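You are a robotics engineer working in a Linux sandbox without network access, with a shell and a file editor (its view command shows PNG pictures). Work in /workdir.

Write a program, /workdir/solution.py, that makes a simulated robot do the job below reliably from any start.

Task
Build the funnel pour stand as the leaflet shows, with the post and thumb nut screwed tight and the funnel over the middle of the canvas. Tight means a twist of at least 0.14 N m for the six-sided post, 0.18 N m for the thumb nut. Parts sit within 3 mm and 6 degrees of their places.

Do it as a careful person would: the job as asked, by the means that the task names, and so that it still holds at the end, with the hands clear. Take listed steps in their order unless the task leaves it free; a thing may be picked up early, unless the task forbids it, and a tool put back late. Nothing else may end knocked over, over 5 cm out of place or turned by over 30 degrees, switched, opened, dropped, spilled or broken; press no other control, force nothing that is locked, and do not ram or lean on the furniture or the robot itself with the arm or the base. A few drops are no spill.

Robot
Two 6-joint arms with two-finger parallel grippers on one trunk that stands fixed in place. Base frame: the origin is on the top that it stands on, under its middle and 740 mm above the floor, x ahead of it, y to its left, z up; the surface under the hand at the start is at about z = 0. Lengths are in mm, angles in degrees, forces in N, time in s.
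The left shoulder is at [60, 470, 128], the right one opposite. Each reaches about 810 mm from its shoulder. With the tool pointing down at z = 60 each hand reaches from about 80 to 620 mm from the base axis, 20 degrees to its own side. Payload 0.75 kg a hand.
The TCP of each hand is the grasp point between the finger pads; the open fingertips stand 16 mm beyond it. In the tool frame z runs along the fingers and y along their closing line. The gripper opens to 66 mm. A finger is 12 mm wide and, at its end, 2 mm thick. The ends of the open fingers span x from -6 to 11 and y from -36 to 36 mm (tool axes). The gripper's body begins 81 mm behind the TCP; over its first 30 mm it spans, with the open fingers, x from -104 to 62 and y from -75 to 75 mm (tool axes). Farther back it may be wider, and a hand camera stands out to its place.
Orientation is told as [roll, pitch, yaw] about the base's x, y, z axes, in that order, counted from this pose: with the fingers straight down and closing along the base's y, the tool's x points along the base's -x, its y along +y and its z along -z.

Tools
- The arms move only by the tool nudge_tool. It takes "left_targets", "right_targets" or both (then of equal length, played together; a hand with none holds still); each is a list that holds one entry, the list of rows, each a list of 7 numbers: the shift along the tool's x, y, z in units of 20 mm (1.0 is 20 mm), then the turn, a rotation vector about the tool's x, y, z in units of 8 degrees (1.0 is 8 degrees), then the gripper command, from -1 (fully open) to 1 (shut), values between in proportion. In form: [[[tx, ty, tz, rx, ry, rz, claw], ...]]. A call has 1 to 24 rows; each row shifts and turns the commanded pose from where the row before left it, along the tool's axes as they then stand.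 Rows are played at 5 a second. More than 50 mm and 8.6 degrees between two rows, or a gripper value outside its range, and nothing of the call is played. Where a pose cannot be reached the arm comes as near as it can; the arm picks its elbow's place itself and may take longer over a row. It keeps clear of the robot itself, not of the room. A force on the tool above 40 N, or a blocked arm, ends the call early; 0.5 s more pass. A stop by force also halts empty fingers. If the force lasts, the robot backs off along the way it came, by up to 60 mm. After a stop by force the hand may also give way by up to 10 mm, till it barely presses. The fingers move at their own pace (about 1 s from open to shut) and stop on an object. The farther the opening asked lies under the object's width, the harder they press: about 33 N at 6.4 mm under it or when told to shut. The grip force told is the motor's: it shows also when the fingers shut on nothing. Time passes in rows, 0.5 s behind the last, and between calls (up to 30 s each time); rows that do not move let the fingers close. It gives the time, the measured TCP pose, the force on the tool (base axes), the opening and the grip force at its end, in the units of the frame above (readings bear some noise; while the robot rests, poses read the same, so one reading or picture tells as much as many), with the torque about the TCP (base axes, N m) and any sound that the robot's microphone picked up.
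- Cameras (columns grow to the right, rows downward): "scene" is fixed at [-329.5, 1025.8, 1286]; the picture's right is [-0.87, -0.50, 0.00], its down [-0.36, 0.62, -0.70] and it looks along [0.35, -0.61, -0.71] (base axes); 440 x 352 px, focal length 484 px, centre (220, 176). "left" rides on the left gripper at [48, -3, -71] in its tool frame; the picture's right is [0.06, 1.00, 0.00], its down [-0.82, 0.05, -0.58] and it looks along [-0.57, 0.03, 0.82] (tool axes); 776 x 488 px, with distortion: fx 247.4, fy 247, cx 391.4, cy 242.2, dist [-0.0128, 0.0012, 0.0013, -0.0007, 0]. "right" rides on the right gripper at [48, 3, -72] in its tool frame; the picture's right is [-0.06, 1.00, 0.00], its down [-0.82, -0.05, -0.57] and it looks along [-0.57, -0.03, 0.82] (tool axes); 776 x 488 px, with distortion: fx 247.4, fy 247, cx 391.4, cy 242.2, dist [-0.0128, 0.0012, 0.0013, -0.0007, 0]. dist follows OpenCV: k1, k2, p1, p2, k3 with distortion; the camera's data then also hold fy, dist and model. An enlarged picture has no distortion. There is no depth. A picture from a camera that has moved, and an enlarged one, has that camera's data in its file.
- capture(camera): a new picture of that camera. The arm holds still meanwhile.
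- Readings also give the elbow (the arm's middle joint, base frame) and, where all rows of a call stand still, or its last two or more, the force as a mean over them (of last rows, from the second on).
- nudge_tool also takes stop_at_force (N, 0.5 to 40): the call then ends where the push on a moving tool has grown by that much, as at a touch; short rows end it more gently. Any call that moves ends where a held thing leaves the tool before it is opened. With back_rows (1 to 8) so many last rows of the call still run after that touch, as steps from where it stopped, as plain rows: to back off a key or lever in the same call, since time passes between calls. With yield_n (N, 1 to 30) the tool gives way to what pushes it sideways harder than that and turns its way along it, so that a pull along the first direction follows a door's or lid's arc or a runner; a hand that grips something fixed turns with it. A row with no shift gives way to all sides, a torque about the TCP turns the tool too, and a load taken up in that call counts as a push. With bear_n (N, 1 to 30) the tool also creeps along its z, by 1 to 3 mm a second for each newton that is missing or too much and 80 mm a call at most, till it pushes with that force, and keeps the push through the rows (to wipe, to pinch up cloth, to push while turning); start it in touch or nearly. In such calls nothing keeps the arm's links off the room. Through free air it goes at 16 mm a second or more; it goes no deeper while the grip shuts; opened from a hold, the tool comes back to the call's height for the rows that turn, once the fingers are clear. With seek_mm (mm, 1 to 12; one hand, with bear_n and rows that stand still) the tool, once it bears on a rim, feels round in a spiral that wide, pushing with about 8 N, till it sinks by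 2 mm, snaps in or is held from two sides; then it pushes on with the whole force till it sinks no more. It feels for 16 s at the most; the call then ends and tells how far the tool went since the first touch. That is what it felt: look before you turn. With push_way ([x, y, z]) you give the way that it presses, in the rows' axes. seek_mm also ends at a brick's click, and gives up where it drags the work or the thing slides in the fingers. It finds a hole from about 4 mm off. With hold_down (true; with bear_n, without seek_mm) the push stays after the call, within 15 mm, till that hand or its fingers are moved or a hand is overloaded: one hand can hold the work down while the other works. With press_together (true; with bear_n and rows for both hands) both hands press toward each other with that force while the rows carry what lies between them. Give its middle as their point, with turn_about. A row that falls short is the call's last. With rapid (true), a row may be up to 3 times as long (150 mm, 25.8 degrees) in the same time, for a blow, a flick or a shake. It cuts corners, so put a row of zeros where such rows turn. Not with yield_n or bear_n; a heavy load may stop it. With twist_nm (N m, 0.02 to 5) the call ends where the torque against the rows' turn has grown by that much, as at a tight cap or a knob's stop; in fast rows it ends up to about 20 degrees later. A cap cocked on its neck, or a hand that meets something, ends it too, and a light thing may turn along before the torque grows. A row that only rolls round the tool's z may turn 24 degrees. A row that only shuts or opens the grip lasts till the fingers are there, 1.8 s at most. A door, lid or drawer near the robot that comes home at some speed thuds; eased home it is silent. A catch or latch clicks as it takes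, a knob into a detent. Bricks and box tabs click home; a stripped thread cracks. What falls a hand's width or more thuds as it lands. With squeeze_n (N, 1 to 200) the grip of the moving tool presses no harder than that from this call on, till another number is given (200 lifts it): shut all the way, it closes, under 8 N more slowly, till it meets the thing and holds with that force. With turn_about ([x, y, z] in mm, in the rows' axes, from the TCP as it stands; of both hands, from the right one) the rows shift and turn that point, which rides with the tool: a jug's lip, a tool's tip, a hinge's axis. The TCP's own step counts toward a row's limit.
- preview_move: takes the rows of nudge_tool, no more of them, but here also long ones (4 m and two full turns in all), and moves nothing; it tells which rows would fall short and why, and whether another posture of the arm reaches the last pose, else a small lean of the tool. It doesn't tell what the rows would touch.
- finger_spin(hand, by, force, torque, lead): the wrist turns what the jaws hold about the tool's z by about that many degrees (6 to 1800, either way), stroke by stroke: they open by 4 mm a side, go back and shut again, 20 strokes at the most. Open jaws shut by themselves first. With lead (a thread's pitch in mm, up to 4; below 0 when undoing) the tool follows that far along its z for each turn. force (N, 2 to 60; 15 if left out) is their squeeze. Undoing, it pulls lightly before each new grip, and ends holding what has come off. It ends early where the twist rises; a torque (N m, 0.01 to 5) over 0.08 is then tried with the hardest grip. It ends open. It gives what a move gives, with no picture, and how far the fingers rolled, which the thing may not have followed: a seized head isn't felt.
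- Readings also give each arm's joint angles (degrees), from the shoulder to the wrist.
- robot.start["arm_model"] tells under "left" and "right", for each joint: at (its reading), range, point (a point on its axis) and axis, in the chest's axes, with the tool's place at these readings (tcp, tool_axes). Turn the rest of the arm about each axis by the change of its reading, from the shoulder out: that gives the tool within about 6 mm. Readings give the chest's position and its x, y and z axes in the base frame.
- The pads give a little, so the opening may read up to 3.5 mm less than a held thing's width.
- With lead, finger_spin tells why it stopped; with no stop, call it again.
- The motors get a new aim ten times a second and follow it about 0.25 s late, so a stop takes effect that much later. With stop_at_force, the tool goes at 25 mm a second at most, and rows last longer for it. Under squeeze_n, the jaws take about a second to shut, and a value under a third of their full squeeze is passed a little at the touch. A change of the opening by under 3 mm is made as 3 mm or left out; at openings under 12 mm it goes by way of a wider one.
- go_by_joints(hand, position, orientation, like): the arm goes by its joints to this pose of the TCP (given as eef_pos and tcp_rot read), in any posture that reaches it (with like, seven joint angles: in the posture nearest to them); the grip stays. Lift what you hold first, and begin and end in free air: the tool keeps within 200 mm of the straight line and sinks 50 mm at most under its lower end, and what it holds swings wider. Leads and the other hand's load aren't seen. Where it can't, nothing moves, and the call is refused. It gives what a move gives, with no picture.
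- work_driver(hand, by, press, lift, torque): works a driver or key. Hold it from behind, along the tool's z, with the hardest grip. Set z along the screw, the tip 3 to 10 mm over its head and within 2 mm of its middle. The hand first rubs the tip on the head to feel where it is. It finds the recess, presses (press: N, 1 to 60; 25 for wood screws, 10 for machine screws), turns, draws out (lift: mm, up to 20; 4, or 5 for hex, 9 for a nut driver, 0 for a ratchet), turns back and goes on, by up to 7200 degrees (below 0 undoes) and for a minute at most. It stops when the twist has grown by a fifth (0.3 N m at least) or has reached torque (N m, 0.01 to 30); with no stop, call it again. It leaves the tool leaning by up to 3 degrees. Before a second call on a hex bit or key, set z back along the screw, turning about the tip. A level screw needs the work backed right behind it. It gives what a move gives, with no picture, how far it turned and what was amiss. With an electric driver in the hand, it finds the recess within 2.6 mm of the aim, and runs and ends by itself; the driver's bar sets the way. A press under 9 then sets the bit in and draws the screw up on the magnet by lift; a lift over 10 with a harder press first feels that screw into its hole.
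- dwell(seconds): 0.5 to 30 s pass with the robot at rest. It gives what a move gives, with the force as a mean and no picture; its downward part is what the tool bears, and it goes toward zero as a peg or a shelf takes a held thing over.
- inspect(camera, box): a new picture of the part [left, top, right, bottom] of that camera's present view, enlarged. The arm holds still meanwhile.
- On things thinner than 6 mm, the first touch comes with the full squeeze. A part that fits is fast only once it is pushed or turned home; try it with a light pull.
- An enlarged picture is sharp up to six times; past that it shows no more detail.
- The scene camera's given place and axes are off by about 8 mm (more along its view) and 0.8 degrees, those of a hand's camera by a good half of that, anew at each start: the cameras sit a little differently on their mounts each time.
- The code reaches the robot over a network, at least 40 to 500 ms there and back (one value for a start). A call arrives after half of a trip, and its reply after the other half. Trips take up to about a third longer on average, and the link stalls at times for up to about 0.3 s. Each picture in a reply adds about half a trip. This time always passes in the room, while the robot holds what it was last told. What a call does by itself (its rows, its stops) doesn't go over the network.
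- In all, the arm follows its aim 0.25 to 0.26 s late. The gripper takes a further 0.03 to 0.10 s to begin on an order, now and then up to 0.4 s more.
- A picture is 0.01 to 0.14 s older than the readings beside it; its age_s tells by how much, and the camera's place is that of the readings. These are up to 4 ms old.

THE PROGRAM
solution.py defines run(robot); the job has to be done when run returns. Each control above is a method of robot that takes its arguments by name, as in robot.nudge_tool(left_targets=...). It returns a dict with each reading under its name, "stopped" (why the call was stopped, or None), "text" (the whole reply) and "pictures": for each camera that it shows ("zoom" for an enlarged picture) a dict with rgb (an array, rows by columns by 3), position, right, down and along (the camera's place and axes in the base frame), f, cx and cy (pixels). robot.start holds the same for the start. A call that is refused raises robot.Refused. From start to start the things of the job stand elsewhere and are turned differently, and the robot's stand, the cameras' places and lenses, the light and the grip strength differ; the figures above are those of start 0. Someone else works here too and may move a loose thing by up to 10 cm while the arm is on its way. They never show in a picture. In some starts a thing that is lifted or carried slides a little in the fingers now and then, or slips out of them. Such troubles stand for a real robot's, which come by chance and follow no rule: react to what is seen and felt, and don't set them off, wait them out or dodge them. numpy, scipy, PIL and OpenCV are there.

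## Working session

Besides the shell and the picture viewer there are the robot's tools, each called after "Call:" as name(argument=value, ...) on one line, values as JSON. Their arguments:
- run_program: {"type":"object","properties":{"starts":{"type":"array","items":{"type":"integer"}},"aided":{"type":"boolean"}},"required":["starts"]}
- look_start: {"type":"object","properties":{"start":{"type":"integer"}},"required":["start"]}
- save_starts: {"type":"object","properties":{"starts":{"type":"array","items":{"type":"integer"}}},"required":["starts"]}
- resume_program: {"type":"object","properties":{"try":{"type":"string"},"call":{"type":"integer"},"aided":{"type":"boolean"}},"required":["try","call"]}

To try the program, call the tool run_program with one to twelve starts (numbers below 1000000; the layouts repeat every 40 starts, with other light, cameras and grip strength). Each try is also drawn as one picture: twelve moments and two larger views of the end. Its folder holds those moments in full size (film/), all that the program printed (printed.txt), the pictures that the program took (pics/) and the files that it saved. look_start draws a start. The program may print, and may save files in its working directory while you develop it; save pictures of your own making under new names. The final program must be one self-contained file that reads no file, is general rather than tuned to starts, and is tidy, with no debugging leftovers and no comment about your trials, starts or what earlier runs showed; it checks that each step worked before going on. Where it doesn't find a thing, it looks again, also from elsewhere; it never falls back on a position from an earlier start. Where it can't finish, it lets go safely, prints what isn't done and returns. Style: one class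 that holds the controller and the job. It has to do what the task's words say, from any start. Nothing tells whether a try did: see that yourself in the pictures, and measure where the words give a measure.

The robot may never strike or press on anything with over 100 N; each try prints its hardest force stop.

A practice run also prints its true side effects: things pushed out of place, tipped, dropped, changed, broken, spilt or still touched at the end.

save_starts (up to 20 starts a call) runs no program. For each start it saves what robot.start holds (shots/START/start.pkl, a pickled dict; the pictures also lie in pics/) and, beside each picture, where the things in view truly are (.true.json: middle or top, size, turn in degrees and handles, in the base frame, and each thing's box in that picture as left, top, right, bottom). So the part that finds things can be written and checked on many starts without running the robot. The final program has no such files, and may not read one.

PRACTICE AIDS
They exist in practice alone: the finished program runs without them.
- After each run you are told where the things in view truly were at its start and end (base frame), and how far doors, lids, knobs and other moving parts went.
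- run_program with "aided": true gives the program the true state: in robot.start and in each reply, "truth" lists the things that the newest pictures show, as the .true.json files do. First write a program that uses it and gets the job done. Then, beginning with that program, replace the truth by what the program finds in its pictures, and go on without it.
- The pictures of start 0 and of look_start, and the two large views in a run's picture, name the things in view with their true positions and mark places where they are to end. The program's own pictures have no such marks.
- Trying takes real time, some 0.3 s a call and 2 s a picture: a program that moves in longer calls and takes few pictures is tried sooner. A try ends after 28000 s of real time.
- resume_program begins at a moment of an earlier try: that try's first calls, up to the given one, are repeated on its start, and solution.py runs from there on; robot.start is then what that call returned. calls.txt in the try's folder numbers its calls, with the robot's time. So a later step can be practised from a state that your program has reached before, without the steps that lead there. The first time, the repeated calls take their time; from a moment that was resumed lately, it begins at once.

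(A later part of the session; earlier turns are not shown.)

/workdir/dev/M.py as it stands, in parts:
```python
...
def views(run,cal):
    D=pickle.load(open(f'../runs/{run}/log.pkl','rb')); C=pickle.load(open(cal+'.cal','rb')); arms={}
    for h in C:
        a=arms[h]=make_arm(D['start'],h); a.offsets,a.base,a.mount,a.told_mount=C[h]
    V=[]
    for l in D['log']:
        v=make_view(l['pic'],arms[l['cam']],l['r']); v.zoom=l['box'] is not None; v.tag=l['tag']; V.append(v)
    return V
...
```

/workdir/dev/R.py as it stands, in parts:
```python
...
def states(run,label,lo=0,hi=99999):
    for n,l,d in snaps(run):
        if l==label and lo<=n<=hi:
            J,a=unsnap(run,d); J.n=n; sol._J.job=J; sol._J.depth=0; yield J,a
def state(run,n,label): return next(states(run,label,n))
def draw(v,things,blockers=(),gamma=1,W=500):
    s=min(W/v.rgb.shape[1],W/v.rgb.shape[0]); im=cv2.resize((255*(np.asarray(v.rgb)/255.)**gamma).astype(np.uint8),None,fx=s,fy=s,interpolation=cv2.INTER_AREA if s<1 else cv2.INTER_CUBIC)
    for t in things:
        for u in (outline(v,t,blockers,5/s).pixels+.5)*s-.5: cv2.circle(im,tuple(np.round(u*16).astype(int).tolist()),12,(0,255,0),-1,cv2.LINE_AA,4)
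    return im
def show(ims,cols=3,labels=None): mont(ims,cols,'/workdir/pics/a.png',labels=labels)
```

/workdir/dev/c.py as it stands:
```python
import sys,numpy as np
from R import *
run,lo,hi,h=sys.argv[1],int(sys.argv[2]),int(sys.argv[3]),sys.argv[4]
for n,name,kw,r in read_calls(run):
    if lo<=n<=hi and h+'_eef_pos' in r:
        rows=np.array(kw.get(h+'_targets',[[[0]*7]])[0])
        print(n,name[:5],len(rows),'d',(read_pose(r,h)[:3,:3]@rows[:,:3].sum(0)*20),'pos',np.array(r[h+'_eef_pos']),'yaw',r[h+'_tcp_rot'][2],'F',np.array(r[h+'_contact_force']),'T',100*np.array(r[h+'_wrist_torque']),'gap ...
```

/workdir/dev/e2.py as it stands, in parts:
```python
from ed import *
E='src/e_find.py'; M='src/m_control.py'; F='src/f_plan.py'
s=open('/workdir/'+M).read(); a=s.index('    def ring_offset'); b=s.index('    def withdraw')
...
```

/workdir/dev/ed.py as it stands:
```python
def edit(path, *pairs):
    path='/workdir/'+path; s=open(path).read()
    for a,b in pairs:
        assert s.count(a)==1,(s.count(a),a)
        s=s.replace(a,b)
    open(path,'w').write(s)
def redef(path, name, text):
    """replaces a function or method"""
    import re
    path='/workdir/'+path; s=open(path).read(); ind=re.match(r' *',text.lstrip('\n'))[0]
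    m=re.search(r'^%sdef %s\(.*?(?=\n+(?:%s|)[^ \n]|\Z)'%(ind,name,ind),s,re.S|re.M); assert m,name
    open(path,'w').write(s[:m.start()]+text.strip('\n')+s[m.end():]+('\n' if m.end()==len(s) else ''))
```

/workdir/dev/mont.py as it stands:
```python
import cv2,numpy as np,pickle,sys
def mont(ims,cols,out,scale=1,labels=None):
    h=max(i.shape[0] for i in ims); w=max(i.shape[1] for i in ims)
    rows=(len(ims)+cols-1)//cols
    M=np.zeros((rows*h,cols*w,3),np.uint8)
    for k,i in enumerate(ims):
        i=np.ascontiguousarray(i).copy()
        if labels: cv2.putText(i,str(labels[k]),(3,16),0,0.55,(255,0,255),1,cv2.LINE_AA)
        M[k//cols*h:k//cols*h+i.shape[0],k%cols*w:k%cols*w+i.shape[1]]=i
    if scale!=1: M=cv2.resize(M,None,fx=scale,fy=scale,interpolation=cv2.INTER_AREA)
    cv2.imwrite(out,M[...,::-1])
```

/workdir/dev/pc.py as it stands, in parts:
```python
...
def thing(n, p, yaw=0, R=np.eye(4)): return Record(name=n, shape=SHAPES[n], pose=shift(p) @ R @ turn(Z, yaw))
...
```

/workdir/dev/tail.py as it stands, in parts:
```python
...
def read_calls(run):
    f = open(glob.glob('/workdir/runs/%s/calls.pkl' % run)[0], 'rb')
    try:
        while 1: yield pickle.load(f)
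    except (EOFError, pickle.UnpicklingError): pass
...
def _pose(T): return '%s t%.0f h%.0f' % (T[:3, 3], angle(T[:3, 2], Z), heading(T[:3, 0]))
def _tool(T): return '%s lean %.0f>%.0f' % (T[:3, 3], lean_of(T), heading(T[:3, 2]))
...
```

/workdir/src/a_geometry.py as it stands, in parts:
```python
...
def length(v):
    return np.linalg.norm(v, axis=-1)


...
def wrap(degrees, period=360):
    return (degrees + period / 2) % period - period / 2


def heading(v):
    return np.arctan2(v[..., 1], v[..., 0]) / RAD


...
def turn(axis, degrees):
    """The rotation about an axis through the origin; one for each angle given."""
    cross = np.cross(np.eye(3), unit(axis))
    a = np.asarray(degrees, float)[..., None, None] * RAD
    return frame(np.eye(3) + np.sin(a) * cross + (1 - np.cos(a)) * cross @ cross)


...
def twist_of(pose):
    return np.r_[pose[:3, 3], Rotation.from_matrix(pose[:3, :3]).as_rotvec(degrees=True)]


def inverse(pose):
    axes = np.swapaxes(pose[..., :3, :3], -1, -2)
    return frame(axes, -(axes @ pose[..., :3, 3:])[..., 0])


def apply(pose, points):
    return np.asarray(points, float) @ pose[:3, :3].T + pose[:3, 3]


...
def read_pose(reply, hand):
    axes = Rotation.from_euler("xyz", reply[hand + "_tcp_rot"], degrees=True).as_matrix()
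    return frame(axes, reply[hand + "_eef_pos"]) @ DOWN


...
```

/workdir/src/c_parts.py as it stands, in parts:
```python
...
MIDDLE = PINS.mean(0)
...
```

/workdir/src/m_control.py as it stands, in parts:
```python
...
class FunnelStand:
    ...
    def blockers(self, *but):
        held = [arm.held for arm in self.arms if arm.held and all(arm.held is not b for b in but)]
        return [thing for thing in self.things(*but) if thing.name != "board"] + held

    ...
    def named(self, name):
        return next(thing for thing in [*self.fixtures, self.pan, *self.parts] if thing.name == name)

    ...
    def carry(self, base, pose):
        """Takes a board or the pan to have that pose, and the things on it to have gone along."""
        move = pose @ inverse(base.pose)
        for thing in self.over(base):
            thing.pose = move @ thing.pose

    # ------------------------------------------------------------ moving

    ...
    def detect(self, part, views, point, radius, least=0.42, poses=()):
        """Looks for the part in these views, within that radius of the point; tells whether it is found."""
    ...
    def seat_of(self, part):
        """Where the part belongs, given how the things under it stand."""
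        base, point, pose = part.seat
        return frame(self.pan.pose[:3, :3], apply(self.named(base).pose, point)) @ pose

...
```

```bash
cd /workdir/dev; python3 - <<'E'
from R import *
for n,name,kw,r in read_calls('032_start1'):
    if n in (0,880,896,897): print(n,name,list(r.keys())[-6:], r.get('truth') and r['truth'][:2])
E
python3 c.py 032_start1 884 908 right | cut -c1-170
```

```text
0 start ['right_elbow', 'chest position', 'chest axes', 'truth', 'pictures', 'arm_model'] [{'name': 'drip pan', 'centre': [355.0, 10.0, 11.0], 'size': [220.0, 220.0, 22.0], 'yaw': -90.0, 'tilt': 0, 'foot_top_z': [0.0, 22.0]}, {'name': 'canvas riser', 'centre': [461.0, 334.0, 21.0], 'size': [28.0, 28.0, 30.0], 'yaw': -79.0, 'tilt': 0, 'foot_top_z': [6.0, 36.0]}]
880 nudge_tool ['right_elbow', "left joints allow a turn about the tool's z of", 'chest position', 'chest axes', 'truth', 'pictures'] [{'name': 'drip pan', 'centre': [199.0, -17.0, 11.0], 'size': [220.0, 220.0, 22.0], 'yaw': -95.0, 'tilt': 0, 'foot_top_z': [0.0, 22.0]}, {'name': 'canvas riser', 'centre': [215.0, 42.0, 23.0], 'size': [28.0, 28.0, 30.0], 'yaw': 4.0, 'tilt': 0, 'foot_top_z': [8.0, 38.0]}]
896 nudge_tool ["right joints allow a turn about the tool's z of", 'chest position', 'chest axes', 'stopped in row 5 (right hand)', 'truth', 'pictures'] [{'name': 'drip pan', 'centre': [200.0, -16.0, 11.0], 'size': [220.0, 220.0, 22.0], 'yaw': -94.0, 'tilt': 0, 'foot_top_z': [0.0, 22.0]}, {'name': 'canvas riser', 'centre': [216.0, 43.0, 23.0], 'size': [28.0, 28.0, 30.0], 'yaw': 4.0, 'tilt': 0, 'foot_top_z': [8.0, 38.0]}]
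897 nudge_tool ['right_elbow', "right joints allow a turn about the tool's z of", 'chest position', 'chest axes', 'truth', 'pictures'] [{'name': 'drip pan', 'centre': [200.0, -16.0, 11.0], 'size': [220.0, 220.0, 22.0], 'yaw': -94.0, 'tilt': 0, 'foot_top_z': [0.0, 22.0]}, {'name': 'canvas riser', 'centre': [216.0, 43.0, 23.0], 'size': [28.0, 28.0, 30.0], 'yaw': 4.0, 'tilt': 0, 'foot_top_z': [8.0, 38.0]}]
884 nudge 1 d [0. 0. 0.] pos [ 207.4 -350.8  259.8] yaw 0.4 F [ 1.4  0.5 -0.3] T [  5. -16.   0.] gap 66.0 
885 nudge 1 d [0. 0. 0.] pos [ 207.4 -350.8  259.8] yaw 0.4 F [1.5 0.5 0. ] T [  2. -13.   1.] gap 66.0 
886 nudge 1 d [0. 0. 0.] pos [ 207.4 -350.8  259.8] yaw 0.3 F [ 0.5  0.8 -0.7] T [  2. -14.  -1.] gap 66.0 
887 nudge 1 d [0. 0. 0.] pos [ 207.4 -350.7  259.7] yaw 0.3 F [0.6 1.  0.2] T [ 1. -7. -3.] gap 66.0 
888 nudge 1 d [0. 0. 0.] pos [ 207.4 -350.8  259.7] yaw 0.3 F [ 0.3  1.4 -0.1] T [ 5. -8. -2.] gap 66.0 
889 nudge 24 d [-222.4  111.9  -49.7] pos [287.6 -76.4 222.9] yaw 153.0 F [ -7.5 -13.1  -5.4] T [-24.  24.  -2.] gap 66.0 
890 nudge 6 d [-26.8  49.7 -38.2] pos [281.7 -19.1 187. ] yaw -175.0 F [ -7.2 -16.2  -5.1] T [-14.  -4.  -2.] gap 66.0 
891 nudge 2 d [0. 0. 0.] pos [281.7 -18.3 187. ] yaw -175.0 F [ -8.  -17.2  -5.9] T [ 18. -13.   5.] gap 40.8 
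892 nudge 3 d [ -1.7  -1.7 -12.9] pos [281.5 -17.  164. ] yaw -175.0 F [ 9.6 20.4  3.7] T [-27.  12.   2.] gap 40.8 
893 nudge 2 d [-0.4 -2.  -7.6] pos [279.6 -19.1 163.3] yaw -175.0 F [ 0.7 -1.  -1.1] T [ 21. -22.   2.] gap 40.8 
894 nudge 2 d [ 3.4  3.5 -2.8] pos [280.9 -17.5 163.4] yaw -175.4 F [ -6.5 -13.6  -3.1] T [-26.  25.   0.] gap 40.8 
895 nudge 2 d [0. 0. 0.] pos [281.8 -18.3 163.5] yaw -176.1 F [ -5.8 -11.2  -0.4] T [ 12.  -4. -11.] gap 28.6 
896 nudge 24 d [0. 0. 0.] pos [299.4 -27.8 163.5] yaw 137.6 F [-4.5 -7.9 -4.6] T [ 27. -28.   2.] gap 0.0 stopped in row 5 (right hand): the held thing left the tool; the
897 nudge 2 d [0.2 0.4 4.2] pos [299.7 -27.2 164.2] yaw 137.6 F [3.6 5.6 1.8] T [-26.  25.   0.] gap 0.0 
898 nudge 8 d [0. 0. 0.] pos [300.8 -27.7 164.4] yaw 98.1 F [-0.1  0.6 -2.4] T [ 0. -7.  0.] gap 0.0 
899 nudge 2 d [0. 0. 0.] pos [311.3 -33.1 166. ] yaw 96.5 F [ 0.8 -5.3 -3.2] T [ 26. -27.   4.] gap 39.6 
900 nudge 18 d [0. 0. 0.] pos [300.1 -27.  166. ] yaw -172.4 F [-1.8 -4.2 -3.2] T [ 17. -20.  -1.] gap 40.1 
901 nudge 3 d [-20.2  10.1  -3.3] pos [296.5 -24.8 165.6] yaw -174.4 F [ 5.7 -0.9  0.1] T [ 31. -19.  -2.] gap 39.8 
902 nudge 3 d [-15.5   7.1  -2.9] pos [296.4 -24.6 165.5] yaw -174.4 F [14.5 12.3  8.7] T [-22.   3. -20.] gap 39.6 
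903 nudge 3 d [-15.4   6.9  -2.8] pos [296.4 -24.6 165.4] yaw -174.4 F [15.9  5.3  6. ] T [  5. -23. -24.] gap 39.6 
904 nudge 3 d [-15.4   6.9  -2.7] pos [296.4 -24.4 165.3] yaw -174.5 F [25.7 13.2 11.8] T [-24. -15. -34.] gap 39.6 
905 nudge 2 d [0. 0. 0.] pos [231.7  -0.6 161.3] yaw -165.9 F [-1.1 -5.5 -1.1] T [ 29. -18.  -2.] gap 0.0 
906 nudge 2 d [-0. -0.  0.] pos [231.7  -0.6 161.2] yaw -165.9 F [-1.9 -5.  -0.8] T [ 28. -13.   0.] gap 0.0 
907 nudge 2 d [0. 0. 0.] pos [231.6  -0.6 161. ] yaw -165.9 F [-0.2 -3.3  1.5] T [ 17. -17.   2.] gap 13.9 
908 nudge 7 d [ 3.7  1.  47.6] pos [232.9  -0.5 207.2] yaw -166.4 F [ -7.1 -18.9  -8.4] T [ 31. -12.   3.] gap 13.9 
```

```bash
cd /workdir/dev; python3 c.py 032_start24 489 499 right | cut -c1-150; ./lg 032_start24 515 571; python3 c.py 032_start24 517 530 left | cut -c1-150; python3 c.py 032_start24 560 572 left | cut -c1-150
```

```text
489 nudge 2 d [-0.1  0.2 -2. ] pos [267.7  17.5  98. ] yaw -177.7 F [0.3 3.  0.1] T [-17.  -8.   1.] gap 20.3 
490 nudge 2 d [-0.  -0.  -1.5] pos [267.7  17.5  98. ] yaw -177.7 F [ 0.9  2.  -0.9] T [-27.   2.   0.] gap 20.3 
491 nudge 2 d [-0.   0.  -1.5] pos [267.9  18.   97.8] yaw -177.8 F [ 5.  10.1  2. ] T [-36.   9.   5.] gap 20.3 
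492 nudge 3 d [0. 0. 0.] pos [267.8  17.   87.8] yaw -179.7 F [ 2.3 -5.3  7.8] T [-18.   1.  -3.] gap 20.6 
493 nudge 3 d [0.3 1.  1.6] pos [267.7  17.5  87.7] yaw -178.3 F [ -2.1 -15.4   4.3] T [ 35. -28.  -7.] gap 20.3 
494 nudge 24 d [0. 0. 0.] pos [265.8  19.   86.5] yaw -72.7 F [5.5 2.2 7. ] T [-42.  20.   3.] gap 20.3 
495 nudge 2 d [-0.   0.4  1.1] pos [265.8  19.   86.5] yaw -73.2 F [8.1 8.  9.9] T [-36.  30.   5.] gap 20.3 
496 nudge 2 d [0. 0. 0.] pos [265.4  18.9  86.3] yaw -73.3 F [7.2 5.  9.3] T [-3. 31.  5.] gap 33.2 
497 nudge 7 d [ 0.   1.7 55.7] pos [251.9  21.8 121. ] yaw -72.1 F [-1.2 -4.6 -7. ] T [17.  4. -3.] gap 33.6 
498 nudge 18 d [-207.2 -235.6  150.5] pos [255.6  12.8 132.1] yaw -69.7 F [ -7.1 -16.7  -3.5] T [-27.  21.   3.] gap 33.2 stopped in row 3 (right hand
499 nudge 2 d [0.2 0.5 4.5] pos [255.2  15.5 134.6] yaw -69.4 F [ -7.4 -19.1  -6. ] T [ 18. -19.  -2.] gap 33.2 
#515    find post [266.5  28.2  12.1] t1 h-139 0.57/-0.01 
#515    on_seat True [-1.2  1.8  3.6] 
#515  tighten post
#571    STOP stopped in row 2 (left hand): the force on the tool passed its limit at 40 N (the readings
#571    SETBACK the left arm was stopped: stopped in row 2 (left hand): the force on the tool passed its limit at 40 N (the readings are from after th
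#571  recover
517 nudge 17 d [ -12.3  -23.2 -127. ] pos [258.4  18.4 116.6] yaw 43.6 F [ 2.  -2.   5.7] T [24. 29.  0.] gap 65.8 
518 nudge 2 d [0. 0. 0.] pos [258.2  18.8 115.5] yaw 43.6 F [ 1.9 -3.2  4.7] T [20. 25. -1.] gap 32.5 
519 nudge 4 d [  0.3   2.6 -30.5] pos [257.9  20.9  87.3] yaw 43.6 F [-0.4 -0.5  5.4] T [-2.  6.  2.] gap 32.5 
520 nudge 2 d [0. 0. 0.] pos [258.4  21.   86.8] yaw 43.5 F [-2.1  3.2  4.3] T [-31. -20.   4.] gap 20.3 
521 nudge 24 d [0. 0. 0.] pos [259.4  21.4  86. ] yaw 164.4 F [-1.   3.8  3.8] T [124. 136.  -8.] gap 20.3 
522 nudge 2 d [0. 0. 0.] pos [259.7  21.3  86. ] yaw 163.8 F [ 4.8 -9.   8.1] T [39. 26.  0.] gap 33.2 
523 nudge 24 d [0. 0. 0.] pos [258.8  20.9  87.1] yaw 42.8 F [ 2.7 -3.8  7.2] T [18. -1. -9.] gap 33.2 
524 nudge 2 d [0. 0. 0.] pos [258.3  21.3  87.1] yaw 43.4 F [-1.4  3.3  5.4] T [ 8. 19. -9.] gap 20.3 
525 nudge 24 d [0. 0. 0.] pos [259.5  21.4  86. ] yaw 164.6 F [-1.1  4.5  4.1] T [118. 120. -14.] gap 20.3 
526 nudge 2 d [0. 0. 0.] pos [259.9  21.3  86. ] yaw 163.7 F [ 2.8 -3.1  6.9] T [34. 21.  2.] gap 33.2 
527 nudge 24 d [0. 0. 0.] pos [258.6  21.4  86.7] yaw 42.7 F [-1.3  4.   5.2] T [15.  2. -6.] gap 33.2 
528 nudge 2 d [0. 0. 0.] pos [258.3  21.4  86.7] yaw 43.3 F [-5.6 10.3  2.6] T [-40.   4.  -5.] gap 21.0 
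529 nudge 24 d [0. 0. 0.] pos [259.4  21.6  86. ] yaw 164.2 F [ 3.1 -2.3  7.5] T [178. 171. -13.] gap 20.3 
530 nudge 2 d [0. 0. 0.] pos [259.7  21.7  86. ] yaw 163.8 F [-2.6  7.9  3.7] T [-7.  4.  4.] gap 33.2 
560 nudge 2 d [ 0.1  0.9 -1.9] pos [258.9  20.7  86.4] yaw 41.9 F [ 3.7  0.3 26. ] T [ 5. -1. -6.] gap 33.2 
561 nudge 2 d [-0.8  0.3 -1.8] pos [259.   20.8  86.4] yaw 41.9 F [ 0.5  3.9 26.8] T [ 4.  2. -1.] gap 33.2 
562 nudge 2 d [-0.8  0.3 -1.8] pos [259.2  20.5  86.3] yaw 41.6 F [ 3.1 -0.4 30.5] T [-15.  -7.   2.] gap 33.2 
563 nudge 2 d [-1.   1.1 -0.9] pos [259.1  20.9  86.3] yaw 41.5 F [ 3.  -2.  28.3] T [25.  7. -4.] gap 33.2 
564 nudge 2 d [0. 0. 0.] pos [258.5  21.3  86.1] yaw 41.3 F [ 1.3  2.2 29.4] T [155.  79. -17.] gap 20.3 
565 nudge 24 d [0. 0. 0.] pos [259.1  21.4  85.6] yaw 162.0 F [ 4.3 -3.4 29.5] T [293. 177. -15.] gap 20.3 
566 nudge 2 d [0. 0. 0.] pos [259.3  21.3  85.6] yaw 161.8 F [ 5.6 -4.4 31.5] T [68. 24. -1.] gap 33.2 
567 nudge 24 d [0. 0. 0.] pos [258.7  20.9  86.3] yaw 40.5 F [ 6.5 -8.4 31.2] T [102.  38. -21.] gap 33.2 
568 nudge 2 d [-0.2  0.1 -2.7] pos [258.7  20.7  86.2] yaw 40.8 F [ 5.5 -6.7 34.9] T [ 77.  26. -20.] gap 33.2 
569 nudge 2 d [-0.6  0.7 -1.6] pos [258.7  20.5  86.2] yaw 40.8 F [ 5.3 -5.5 37.5] T [ 59.  13. -16.] gap 33.2 
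570 nudge 2 d [-0.4  0.6 -1.6] pos [258.7  20.5  86.2] yaw 40.8 F [ 5.6 -5.8 37.8] T [40. -4. -6.] gap 33.2 
571 nudge 2 d [-1.   1.7 -1.6] pos [258.9  20.9  86.8] yaw 40.7 F [-4.2  8.1 -2. ] T [-14. -20.  -3.] gap 33.2 stopped in row 2 (left hand): the force
572 nudge 2 d [ 0.5 -1.   4. ] pos [258.9  20.8  86.8] yaw 40.8 F [-2.4  4.2 -1.9] T [-11.  -6.   2.] gap 33.2 
```

```bash
cd /workdir/dev; cat > tr.py <<'E'
"""tr.py RUN name lo hi: the true pose of a thing whenever it changes"""
import sys
from R import *
run,name,lo,hi=sys.argv[1],sys.argv[2],int(sys.argv[3]),int(sys.argv[4]); last=None
for n,nm,kw,r in read_calls(run):
    if lo<=n<=hi:
        t=[(t['centre'],t['yaw'],t['tilt']) for t in r.get('truth',[]) if name in t['name']]
        if t and t!=last: print(n,*t); last=t
E
python3 tr.py 032_start24 post 485 660 | head -50; ./lg 032_start24 588 660 | head -30; python3 - <<'E'
from R import *
for J,(a,k) in states('032_start24','travel',496,499):
    arm=a[0]; print(J.n,sol._tool(arm.tool),sol._tool(a[1]),[ (t.name,sol._pose(t.pose)) for t in J.parts if t.name=='post'])
E
```

```text
485 ([262.0, 25.0, 103.0], -149.0, 0)
486 ([264.0, 24.0, 103.0], -149.0, 0)
487 ([264.0, 25.0, 101.0], -149.0, 0)
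488 ([264.0, 24.0, 98.0], -149.0, 0)
491 ([264.0, 25.0, 97.0], -149.0, 0)
492 ([264.0, 25.0, 89.0], -150.0, 0)
494 ([264.0, 25.0, 88.0], -44.0, 0)
495 ([264.0, 25.0, 88.0], -45.0, 0)
497 ([264.0, 25.0, 88.0], -44.0, 0)
498 ([264.0, 24.0, 88.0], -50.0, 0)
521 ([264.0, 24.0, 87.0], 71.0, 0)
523 ([264.0, 24.0, 88.0], -52.0, 0)
524 ([264.0, 24.0, 88.0], -51.0, 0)
525 ([264.0, 24.0, 87.0], 71.0, 0)
527 ([264.0, 24.0, 88.0], -57.0, 0)
528 ([264.0, 24.0, 88.0], -56.0, 0)
529 ([264.0, 24.0, 87.0], 70.0, 0)
531 ([264.0, 24.0, 88.0], -59.0, 0)
532 ([264.0, 24.0, 88.0], -58.0, 0)
533 ([264.0, 24.0, 87.0], 70.0, 0)
535 ([264.0, 24.0, 88.0], -68.0, 0)
540 ([264.0, 24.0, 88.0], -65.0, 0)
541 ([264.0, 24.0, 87.0], 62.0, 0)
542 ([264.0, 24.0, 87.0], 61.0, 0)
543 ([264.0, 24.0, 88.0], -61.0, 0)
548 ([264.0, 24.0, 88.0], -58.0, 0)
549 ([264.0, 24.0, 87.0], 70.0, 0)
551 ([264.0, 24.0, 88.0], -52.0, 0)
557 ([264.0, 24.0, 87.0], 69.0, 0)
559 ([264.0, 24.0, 88.0], -53.0, 0)
565 ([264.0, 24.0, 87.0], 68.0, 0)
567 ([264.0, 24.0, 88.0], -54.0, 0)
568 ([264.0, 24.0, 88.0], -53.0, 0)
597 ([264.0, 24.0, 87.0], 67.0, 0)
604 ([264.0, 25.0, 87.0], 66.0, 0)
605 ([264.0, 25.0, 86.0], -173.0, 0)
606 ([264.0, 24.0, 86.0], -173.0, 0)
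610 ([264.0, 24.0, 85.0], -53.0, 0)
612 ([264.0, 24.0, 85.0], 16.0, 0)
617 ([264.0, 24.0, 85.0], 7.0, 0)
618 ([264.0, 24.0, 85.0], 128.0, 0)
625 ([264.0, 24.0, 85.0], 125.0, 0)
626 ([264.0, 25.0, 84.0], -114.0, 0)
632 ([264.0, 25.0, 84.0], -149.0, 0)
634 ([265.0, 25.0, 84.0], -149.0, 0)
#588    find post [264.6  27.2  13.2] t0 h-142 0.64/-0.02 
#588    on_seat True [-0.5  0.6  4.7] 
#588  tighten post
#632    STOP stopped in row 5 (left hand): the torque grew by the amount asked; the commanded pose is n
#632    roll q5 -64 T[-16. -16.   5.] F[-2.9  5.4 -2.9] gap 20.6 
#634    STOP stopped in row 8 (left hand): the torque grew by the amount asked; the commanded pose is n
#634    roll q5 -33 T[173.  98. -24.] F[-1.4  4.3 -3.5] gap 19.9 
#646  find post [265.6  28.4   9.7] t0 h121 0.76/0.14 (4s)
#646  STEP 9
#646  install sleeve
#657    find sleeve [ 492.2 -105.3    9.7] t81 h-43 0.78/0.56 
#657    plan_move right 16.7 pick [ 512.3 -102.7   22.2] lean 9>7 place [ 188.  -195.2   19. ] lean 0>41 REST (20s)
497 [201.5 350.9 261. ] lean 0>-152 [287.4  43.5 228. ] lean 10>-150 [('post', '[265.   27.3  10.6] t0 h-133')]
```

```bash
cd /workdir/dev; cat > t1.py <<'E'
from R import *
ims=[]
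for n in (380,999,1092):
    J,(a,k)=state('032_start39',n,'detect'); part,views=a[:2]
    J.detect(*a,**k); print(len(views),[v.rgb.shape for v in views],[v.eye for v in views])
    for v in (views[-1:]+views[:1]): ims.append(draw(v,[part,J.pan],J.blockers(part,J.pan),1.5,520))
J,(a,k)=state('032_start39',1106,'detect'); part,views=a[:2]
for v in views[1::2]: ims.append(draw(v,[part,J.named('divider')],[],1,520))
show(ims,3)
E
python3 t1.py
```

```text
4 [(488, 776, 3), (487, 776, 3), (488, 776, 3), (487, 776, 3)] [array([167.1, -10.7, 294.9]), array([167.1, -10.7, 294.9]), array([  75. , -179.7,  202.9]), array([  75. , -179.7,  202.9])]
4 [(488, 776, 3), (487, 776, 3), (488, 776, 3), (487, 776, 3)] [array([  99.6, -140.7,  248.2]), array([  99.6, -140.7,  248.2]), array([301.3, -87.6, 248.4]), array([301.3, -87.6, 248.4])]
4 [(488, 776, 3), (487, 776, 3), (488, 776, 3), (487, 776, 3)] [array([ 103.5, -140.9,  245.4]), array([ 103.5, -140.9,  245.4]), array([305.3, -87.6, 245.6]), array([305.3, -87.6, 245.6])]
```

View /workdir/pics/a.png

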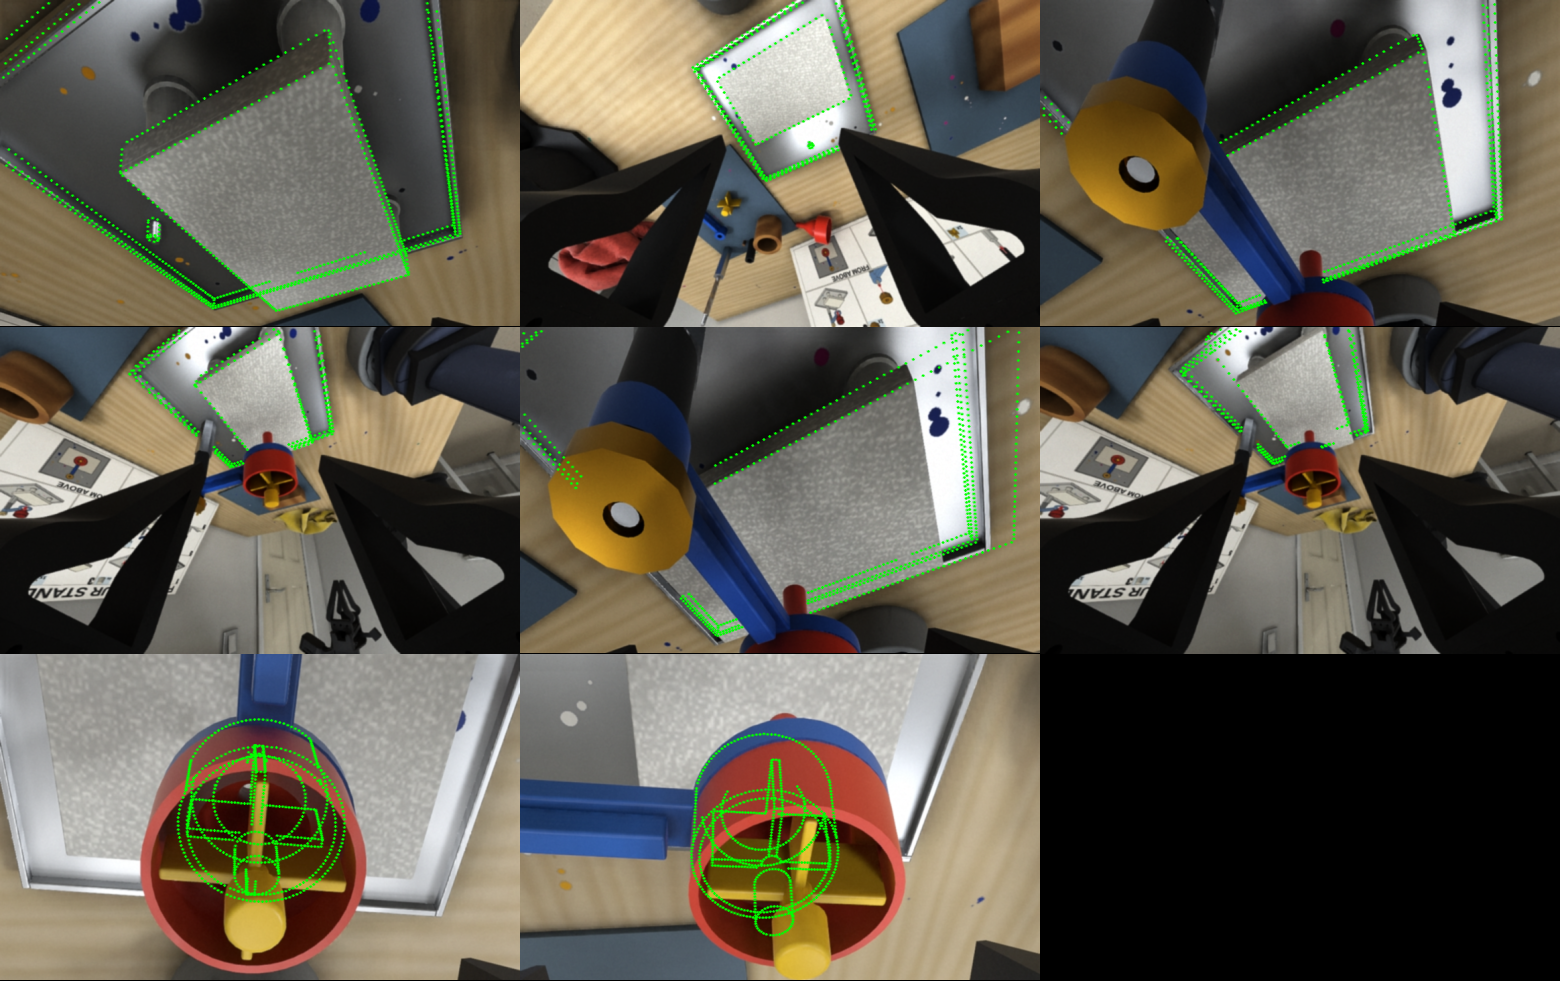

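```bash
cd /workdir/dev; F=xxx ./lg 032_start39 1068 1106; python3 - <<'E'
from R import *
for lab in ('track_pan','detect'):
  for J,(a,k) in states('032_start39',lab,1060,1106):
    print(lab,J.n,[ (t.name,sol._pose(t.pose)) for t in [J.pan]+J.parts if t.name in('funnel','pan','divider')])
E
```

```text
#1068   track_pan True [195.1 -18.5  -0.7] t0 h-98 0.60/0.63 
#1068   place_pan 30.0
#1068     plan_pan_place [195.1 -18.5  -0.7] t0 h-98 
#1068 STEP 15
#1076 track_pan True [196.5 -16.7   0.4] t0 h-98 0.67/0.94 
#1076 find funnel [172.3 -13.5  86.9] t2 h159 0.51/0.80 (3s)
#1076 ring_offset 0.11 (5s)
#1076 install divider
#1084   track_pan True [197.1 -17.7  -1.1] t0 h-98 0.63/0.55 
#1084   find divider [171.9 -12.8 137.7] t1 h82 0.61/0.71 
#1084   on_seat True [-1.8 -2.5 -0.4] 
#1084 install_canvas 2.5
#1092   track_pan True [196.5 -17.1   0.8] t0 h-98 0.61/0.74 
#1092   find canvas [168.9 -51.8  37.7] t0 h82 0.55/0.25 
#1092   move_canvas canvas
#1092     plan_canvas NONE (4s)
#1092     SETBACK the canvas can't be grasped
#1092 recover
#1098   track_pan True [195.7 -18.2   0.4] t0 h-98 0.57/0.41 
#1098   place_pan 30.0
#1098     plan_pan_place [195.7 -18.2   0.4] t0 h-98 
#1098 STEP 15
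#1106 track_pan True [196.3 -18.1  -0.1] t0 h-98 0.82/0.91 
#1106 find funnel [184.   -9.5  88.2] t7 h162 0.28/0.20 
#1106 find funnel [102.3 -41.4  74.6] t169 h176 0.28/0.44 (4s)
#1106 search funnel
track_pan 1061 [('pan', '[196.1 -17.5  -0.3] t0 h-98'), ('funnel', '[172.1 -13.3  85.7] t0 h157'), ('divider', '[171.  -13.4 137.7] t0 h82')]
track_pan 1068 [('pan', '[196.1 -16.9   0.7] t1 h-97'), ('funnel', '[171.3 -12.   86.4] t1 h157'), ('divider', '[169.8 -11.6 138.3] t1 h83')]
track_pan 1076 [('pan', '[195.1 -18.5  -0.7] t0 h-98'), ('funnel', '[171.2 -14.3  85.2] t0 h157'), ('divider', '[170.1 -14.3 137. ] t0 h82')]
track_pan 1084 [('pan', '[196.5 -16.7   0.4] t0 h-98'), ('funnel', '[171.3 -13.1  86.9] t0 h157'), ('divider', '[171.4 -11.5 137.6] t1 h82')]
track_pan 1092 [('pan', '[197.1 -17.7  -1.1] t0 h-98'), ('funnel', '[173.4 -14.6  85.2] t1 h157'), ('divider', '[171.7 -12.7 137.7] t0 h82')]
track_pan 1098 [('pan', '[196.5 -17.1   0.8] t0 h-98'), ('funnel', '[172.9 -14.   85.9] t0 h157'), ('divider', '[170.7 -12.1 137.8] t1 h82')]
track_pan 1106 [('pan', '[195.7 -18.2   0.4] t0 h-98'), ('funnel', '[175.1 -15.6  84.1] t1 h157'), ('divider', '[173.6 -13.9 135. ] t0 h82')]
detect 1061 [('pan', '[196.1 -16.9   0.7] t1 h-97'), ('funnel', '[171.3 -12.   86.4] t1 h157'), ('divider', '[169.8 -11.6 138.3] t1 h83')]
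detect 1076 [('pan', '[196.5 -16.7   0.4] t0 h-98'), ('funnel', '[172.6 -11.9  85.9] t0 h157'), ('divider', '[171.4 -11.5 137.6] t1 h82')]
detect 1084 [('pan', '[197.1 -17.7  -1.1] t0 h-98'), ('funnel', '[173.4 -14.6  85.2] t1 h157'), ('divider', '[174.1 -13.3 135.7] t0 h82')]
detect 1092 [('pan', '[196.5 -17.1   0.8] t0 h-98'), ('funnel', '[172.9 -14.   85.9] t0 h157'), ('divider', '[170.7 -12.1 137.8] t1 h82')]
detect 1106 [('pan', '[196.3 -18.1  -0.1] t0 h-98'), ('funnel', '[179.1 -16.1  80.1] t0 h156'), ('divider', '[177.7 -14.7 129. ] t0 h82')]
detect 1106 [('pan', '[196.3 -18.1  -0.1] t0 h-98'), ('funnel', '[179.1 -16.1  80.1] t0 h156'), ('divider', '[177.7 -14.7 129. ] t0 h82')]
```

```bash
cd /workdir/dev; python3 - <<'E'
from ed import *
edit('src/m_control.py',('''            thing.pose = move @ thing.pose

    # ------------------------------------------------------------ moving''','''            thing.pose = pose if thing is base else move @ thing.pose

    # ------------------------------------------------------------ moving'''))
E
cat >> R.py <<'E'
def truths(run):
    """call -> {name: [(centre, yaw, tilt)]}, the newest known"""
    out={}; cur={}
    for n,nm,kw,r in read_calls(run):
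        new={}
        for t in r.get('truth',[]): new.setdefault(t['name'],[]).append((np.array(t['centre']),t['yaw'],t['tilt']))
        cur={**cur,**new}; out[n]=cur
    return out
def true_local(T,name):
    c,yaw,_=T['drip pan'][0]; p,y,_=T[name][0]
    return apply(turn(Z,-yaw),p-c)[:2]-MIDDLE[:2], wrap(y-yaw,90)
E
cat > t2.py <<'E'
from R import *
sol.log=lambda *a:None
for s in (36,0,18,1,24,39):
    run='032_start%d'%s; T=truths(run)
    for J,(a,k) in states(run,'detect',200,1070):
        if a[0].name=='canvas' and a[3]==25:
            J.detect(*a,**k); m=twist_of(inverse(J.seat_of(a[0]))@a[0].pose)
            if length(m[:2])<20: print(s,J.n,'seen',(inverse(J.seat_of(a[0]))@a[0].pose)[:3,3],'%.1f'%wrap(heading((inverse(J.pan.pose)@a[0].pose)[:3,0]),90),'true',*true_local(T[J.n],'small canvas'),[v.eye.round() for v in a[1][::2]])
E
python3 t2.py
```

```text
Traceback (most recent call last):
  File "/workdir/dev/t2.py", line 4, in <module>
    run='032_start%d'%s; T=truths(run)
                           ~~~~~~^^^^^
  File "/workdir/dev/R.py", line 24, in truths
    for t in r.get('truth',[]): new.setdefault(t['name'],[]).append((np.array(t['centre']),t['yaw'],t['tilt']))
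                                                                                           ~^^^^^^^
KeyError: 'yaw'
```

```bash
cd /workdir/dev; sed -i "s/for t in r.get('truth',\[\]): new/for t in [t for t in r.get('truth',[]) if 'yaw' in t]: new/" R.py; python3 t2.py
```

```text
36 325 seen [ 2.5 -3.4  0.9] -0.7 true [ 2.7 -2.8] -1.0 [array([287.,   5., 294.]), array([ 95.,  10., 202.])]
36 350 seen [2.7 0.  0.6] -0.2 true [2.2 0.4] 0.0 [array([296.,  15., 297.]), array([389., 182., 203.])]
36 368 seen [ 0.4 -0.7  0.6] 0.2 true [ 0.  -0.3] 0.0 [array([247.,  87., 279.]), array([ 99.,   8., 201.])]
36 878 seen [ 0.7 -0.5  0.1] 0.5 true [ 0.  -0.3] 0.0 [array([362., 137., 245.]), array([162.,  83., 245.])]
0 289 seen [-1.3 -0.8  0.7] -0.8 true [-0.5 -1. ] 0.0 [array([215.,  35., 295.]), array([378., 129., 210.])]
0 308 seen [-0.  -0.7  0.6] -0.3 true [ 0.5 -1. ] 0.0 [array([211.,  33., 299.]), array([375., 128., 205.])]
0 861 seen [ 0.1 -1.1  1.1] -0.5 true [ 0.5 -1. ] -1.0 [array([279., 153., 246.]), array([ 79.,  99., 246.])]
18 317 seen [2.3 0.5 1. ] -0.6 true [2.8 0.1] 0.0 [array([209., -40., 295.]), array([  45., -140.,  199.])]
18 339 seen [1.9 0.6 1.2] -0.3 true [2.8 0.1] 0.0 [array([205., -42., 293.]), array([  44., -140.,  201.])]
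18 359 seen [0.8 0.4 1.3] -0.0 true [ 1.6 -0.6] 0.0 [array([206., -41., 289.]), array([  45., -137.,  203.])]
18 865 seen [ 0.9 -0.8  1.6] 0.2 true [ 1.6 -0.6] 0.0 [array([ 341., -118.,  248.]), array([ 139., -172.,  246.])]
1 358 seen [-1.8  4.4  0.8] -0.4 true [-2.6  4.8] 0.0 [array([164., -10., 289.]), array([  76., -179.,  200.])]
1 379 seen [-2.3  2.4  1. ] 0.4 true [-3.5  2.7] 0.0 [array([165.,  -8., 290.]), array([  76., -179.,  201.])]
1 399 seen [-2.3  1.9  0.8] 0.3 true [-3.4  1.7] 0.0 [array([168.,  -9., 290.]), array([  74., -177.,  200.])]
1 418 seen [-0.3  2.   0.8] 0.2 true [-1.4  1.8] 0.0 [array([168., -10., 291.]), array([  78., -180.,  200.])]
1 441 seen [-0.6  1.5  0.9] 0.5 true [-1.4  1.8] 1.0 [array([165., -11., 289.]), array([  74., -178.,  202.])]
1 464 seen [-0.7  1.6  1.1] 0.5 true [-1.4  1.8] 1.0 [array([166., -10., 292.]), array([  75., -180.,  201.])]
1 485 seen [-0.5  1.6  0.8] 0.5 true [-1.4  1.8] 1.0 [array([165., -10., 292.]), array([  75., -180.,  200.])]
1 505 seen [-0.5  1.5  1. ] 0.5 true [-1.4  1.8] 1.0 [array([166.,  -9., 289.]), array([  74., -180.,  200.])]
1 525 seen [-1.   0.8  1. ] 0.4 true [-1.3  0.8] 0.0 [array([165., -11., 289.]), array([  75., -178.,  203.])]
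1 1041 seen [-0.9  1.   0.5] 0.4 true [-1.3  0.8] 1.0 [array([ 100., -140.,  247.]), array([301., -88., 246.])]
24 438 seen [-2.1  0.4  2. ] -1.3 true [-2.4  0. ] -1.0 [array([155.,  24., 295.]), array([ 63., 194., 202.])]
24 456 seen [-0.5  0.7  1.3] -0.5 true [-0.4  1. ] -1.0 [array([161., 117., 282.]), array([309.,  24., 246.])]
39 361 seen [-2.8  1.1  2.5] 0.4 true [-2.7  2.6] 0.0 [array([164.,  -9., 291.]), array([  73., -176.,  202.])]
39 380 seen [-0.7  1.2  2.3] 0.2 true [-0.7  2.8] 0.0 [array([167., -11., 295.]), array([  75., -180.,  203.])]
39 999 seen [-0.3  2.7 -0.5] 0.2 true [-0.3  2.8] 0.0 [array([ 100., -141.,  248.]), array([301., -88., 248.])]
39 1030 seen [-1.5  2.9 -0.6] 0.5 true [-0.3  2.8] 0.0 [array([ 103., -141.,  245.]), array([303., -89., 247.])]
39 1061 seen [-0.6  3.4  1.1] -0.1 true [-0.3  2.8] 0.0 [array([ 248., -140.,  246.]), array([  78., -180.,  200.])]
```

```bash
cd /workdir/dev; cat > t3.py <<'E'
from R import *
for s in (36,0,18,1,24,39):
    run='032_start%d'%s; line=''; prev=None
    for n,nm,kw,r in read_calls(run):
        for h in ('left','right'):
            if h+'_targets' in kw:
                rows=np.array(kw[h+'_targets'][0])
                if abs(rows[:,:5]).max()==0 and rows[0,5]:
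                    tz=read_pose(r,h)[:3,2]@r[h+'_wrist_torque']; q=r[h+'_joint angles'][6]; q0=prev[h+'_joint angles'][6]
                    if rows[0,5]>0 or n%5==0: line+='%s%d:%+.0f/%.0f T%.0f g%.0f%s | '%(h[0],n,8*rows[:,5].sum(),wrap(q-q0+100)-100,100*tz,r[h+'_finger_gap'],'!' if r['stopped'] else '')
        if 'left_finger_gap' in r: prev=r
    if s in (0,1,39): print(s,line,'\n')
E
python3 t3.py
```

```text
0 r345:+253/-107 T1 g20 | r364:+240/-121 T-2 g20 | r372:+240/-121 T-1 g20 | r377:+240/-120 T1 g20 | r383:+240/-120 T0 g20 | r385:-240/-240 T-1 g33 | r391:+240/-120 T-10 g23 | r397:+240/-121 T-10 g23 | r403:+240/-121 T-6 g23 | r405:-240/-239 T-3 g33 | r408:+240/-239 T3 g20! | r410:+40/8 T9 g21! | r565:+253/-108 T-1 g27 | r586:+225/-136 T-9 g27 | r594:+225/-136 T-5 g27 | r601:+225/-135 T-4 g27 | r608:+225/-136 T-4 g27 | r610:-225/-224 T4 g41 | r614:+225/-136 T-3 g27 | r622:+225/-135 T-5 g27 | r628:+225/-135 T-2 g27 | r630:-225/-225 T4 g41 | r633:+225/-136 T-4 g27 | r635:-225/-225 T-1 g41 | r639:+225/-222 T20 g27! | r641:+40/3 T22 g27! | r687:+225/31 T13 g27! | r689:+40/2 T17 g27! |  

1 r565:+266/-94 T-6 g20 | r584:+240/-120 T-5 g20 | r590:+240/-120 T-4 g20 | r596:+240/-120 T-5 g20 | r602:+240/-120 T-2 g20 | r610:+240/-145 T-2 g20! | r612:+40/2 T-8 g21! | r774:+266/-94 T-3 g28 | r795:+225/-135 T-9 g27 | r803:+225/-135 T-4 g27 | r805:-225/-225 T-0 g41 | r810:+225/-135 T-4 g27 | r818:+225/-136 T-0 g27 | r820:-225/-225 T0 g41 | r823:+225/-136 T-7 g27 | r825:-225/-225 T-3 g41 | r830:+225/-135 T-5 g27 | r836:+225/-136 T-3 g27 | r843:+225/-135 T-2 g27 | r845:-225/-225 T2 g41 | r851:+225/-250 T18 g27! | r853:+40/2 T18 g27! | r896:+225/44 T0 g0! | r898:+40/39 T0 g0 | r900:-90/-90 T2 g40 |  

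39 r416:+267/-94 T-9 g20 | r435:+240/-120 T-7 g20 | r443:+240/-120 T-2 g20 | r445:-240/-240 T1 g33 | r449:+240/-121 T-4 g20 | r455:+240/-121 T-2 g20 | r463:+240/-120 T-0 g20 | r465:-240/-240 T2 g33 | r470:+240/34 T-11 g21! | r472:+40/1 T-7 g21! | r639:+225/-135 T-1 g27 | r647:+225/-135 T-2 g27 | r655:+225/-135 T1 g27 | r663:+225/-136 T-7 g27 | r665:-225/-224 T2 g41 | r671:+225/-135 T-2 g27 | r679:+225/-136 T-6 g27 | r685:+225/-135 T-5 g27 | r691:+225/-135 T-4 g27 | r697:+225/-135 T-4 g27 | r703:+225/-135 T-4 g27 | r705:-225/-225 T1 g41 | r709:+225/-193 T25 g27! | r711:+40/2 T19 g27! | r754:+225/27 T30 g27! | r756:+40/4 T24 g26! | r792:+225/2 T11 g27! | r794:+40/18 T1 g0! | r829:+225/17 T21 g27! | r831:+40/2 T26 g27! | r868:+225/4 T21 g27! | r870:+40/4 T29 g26! |  
```

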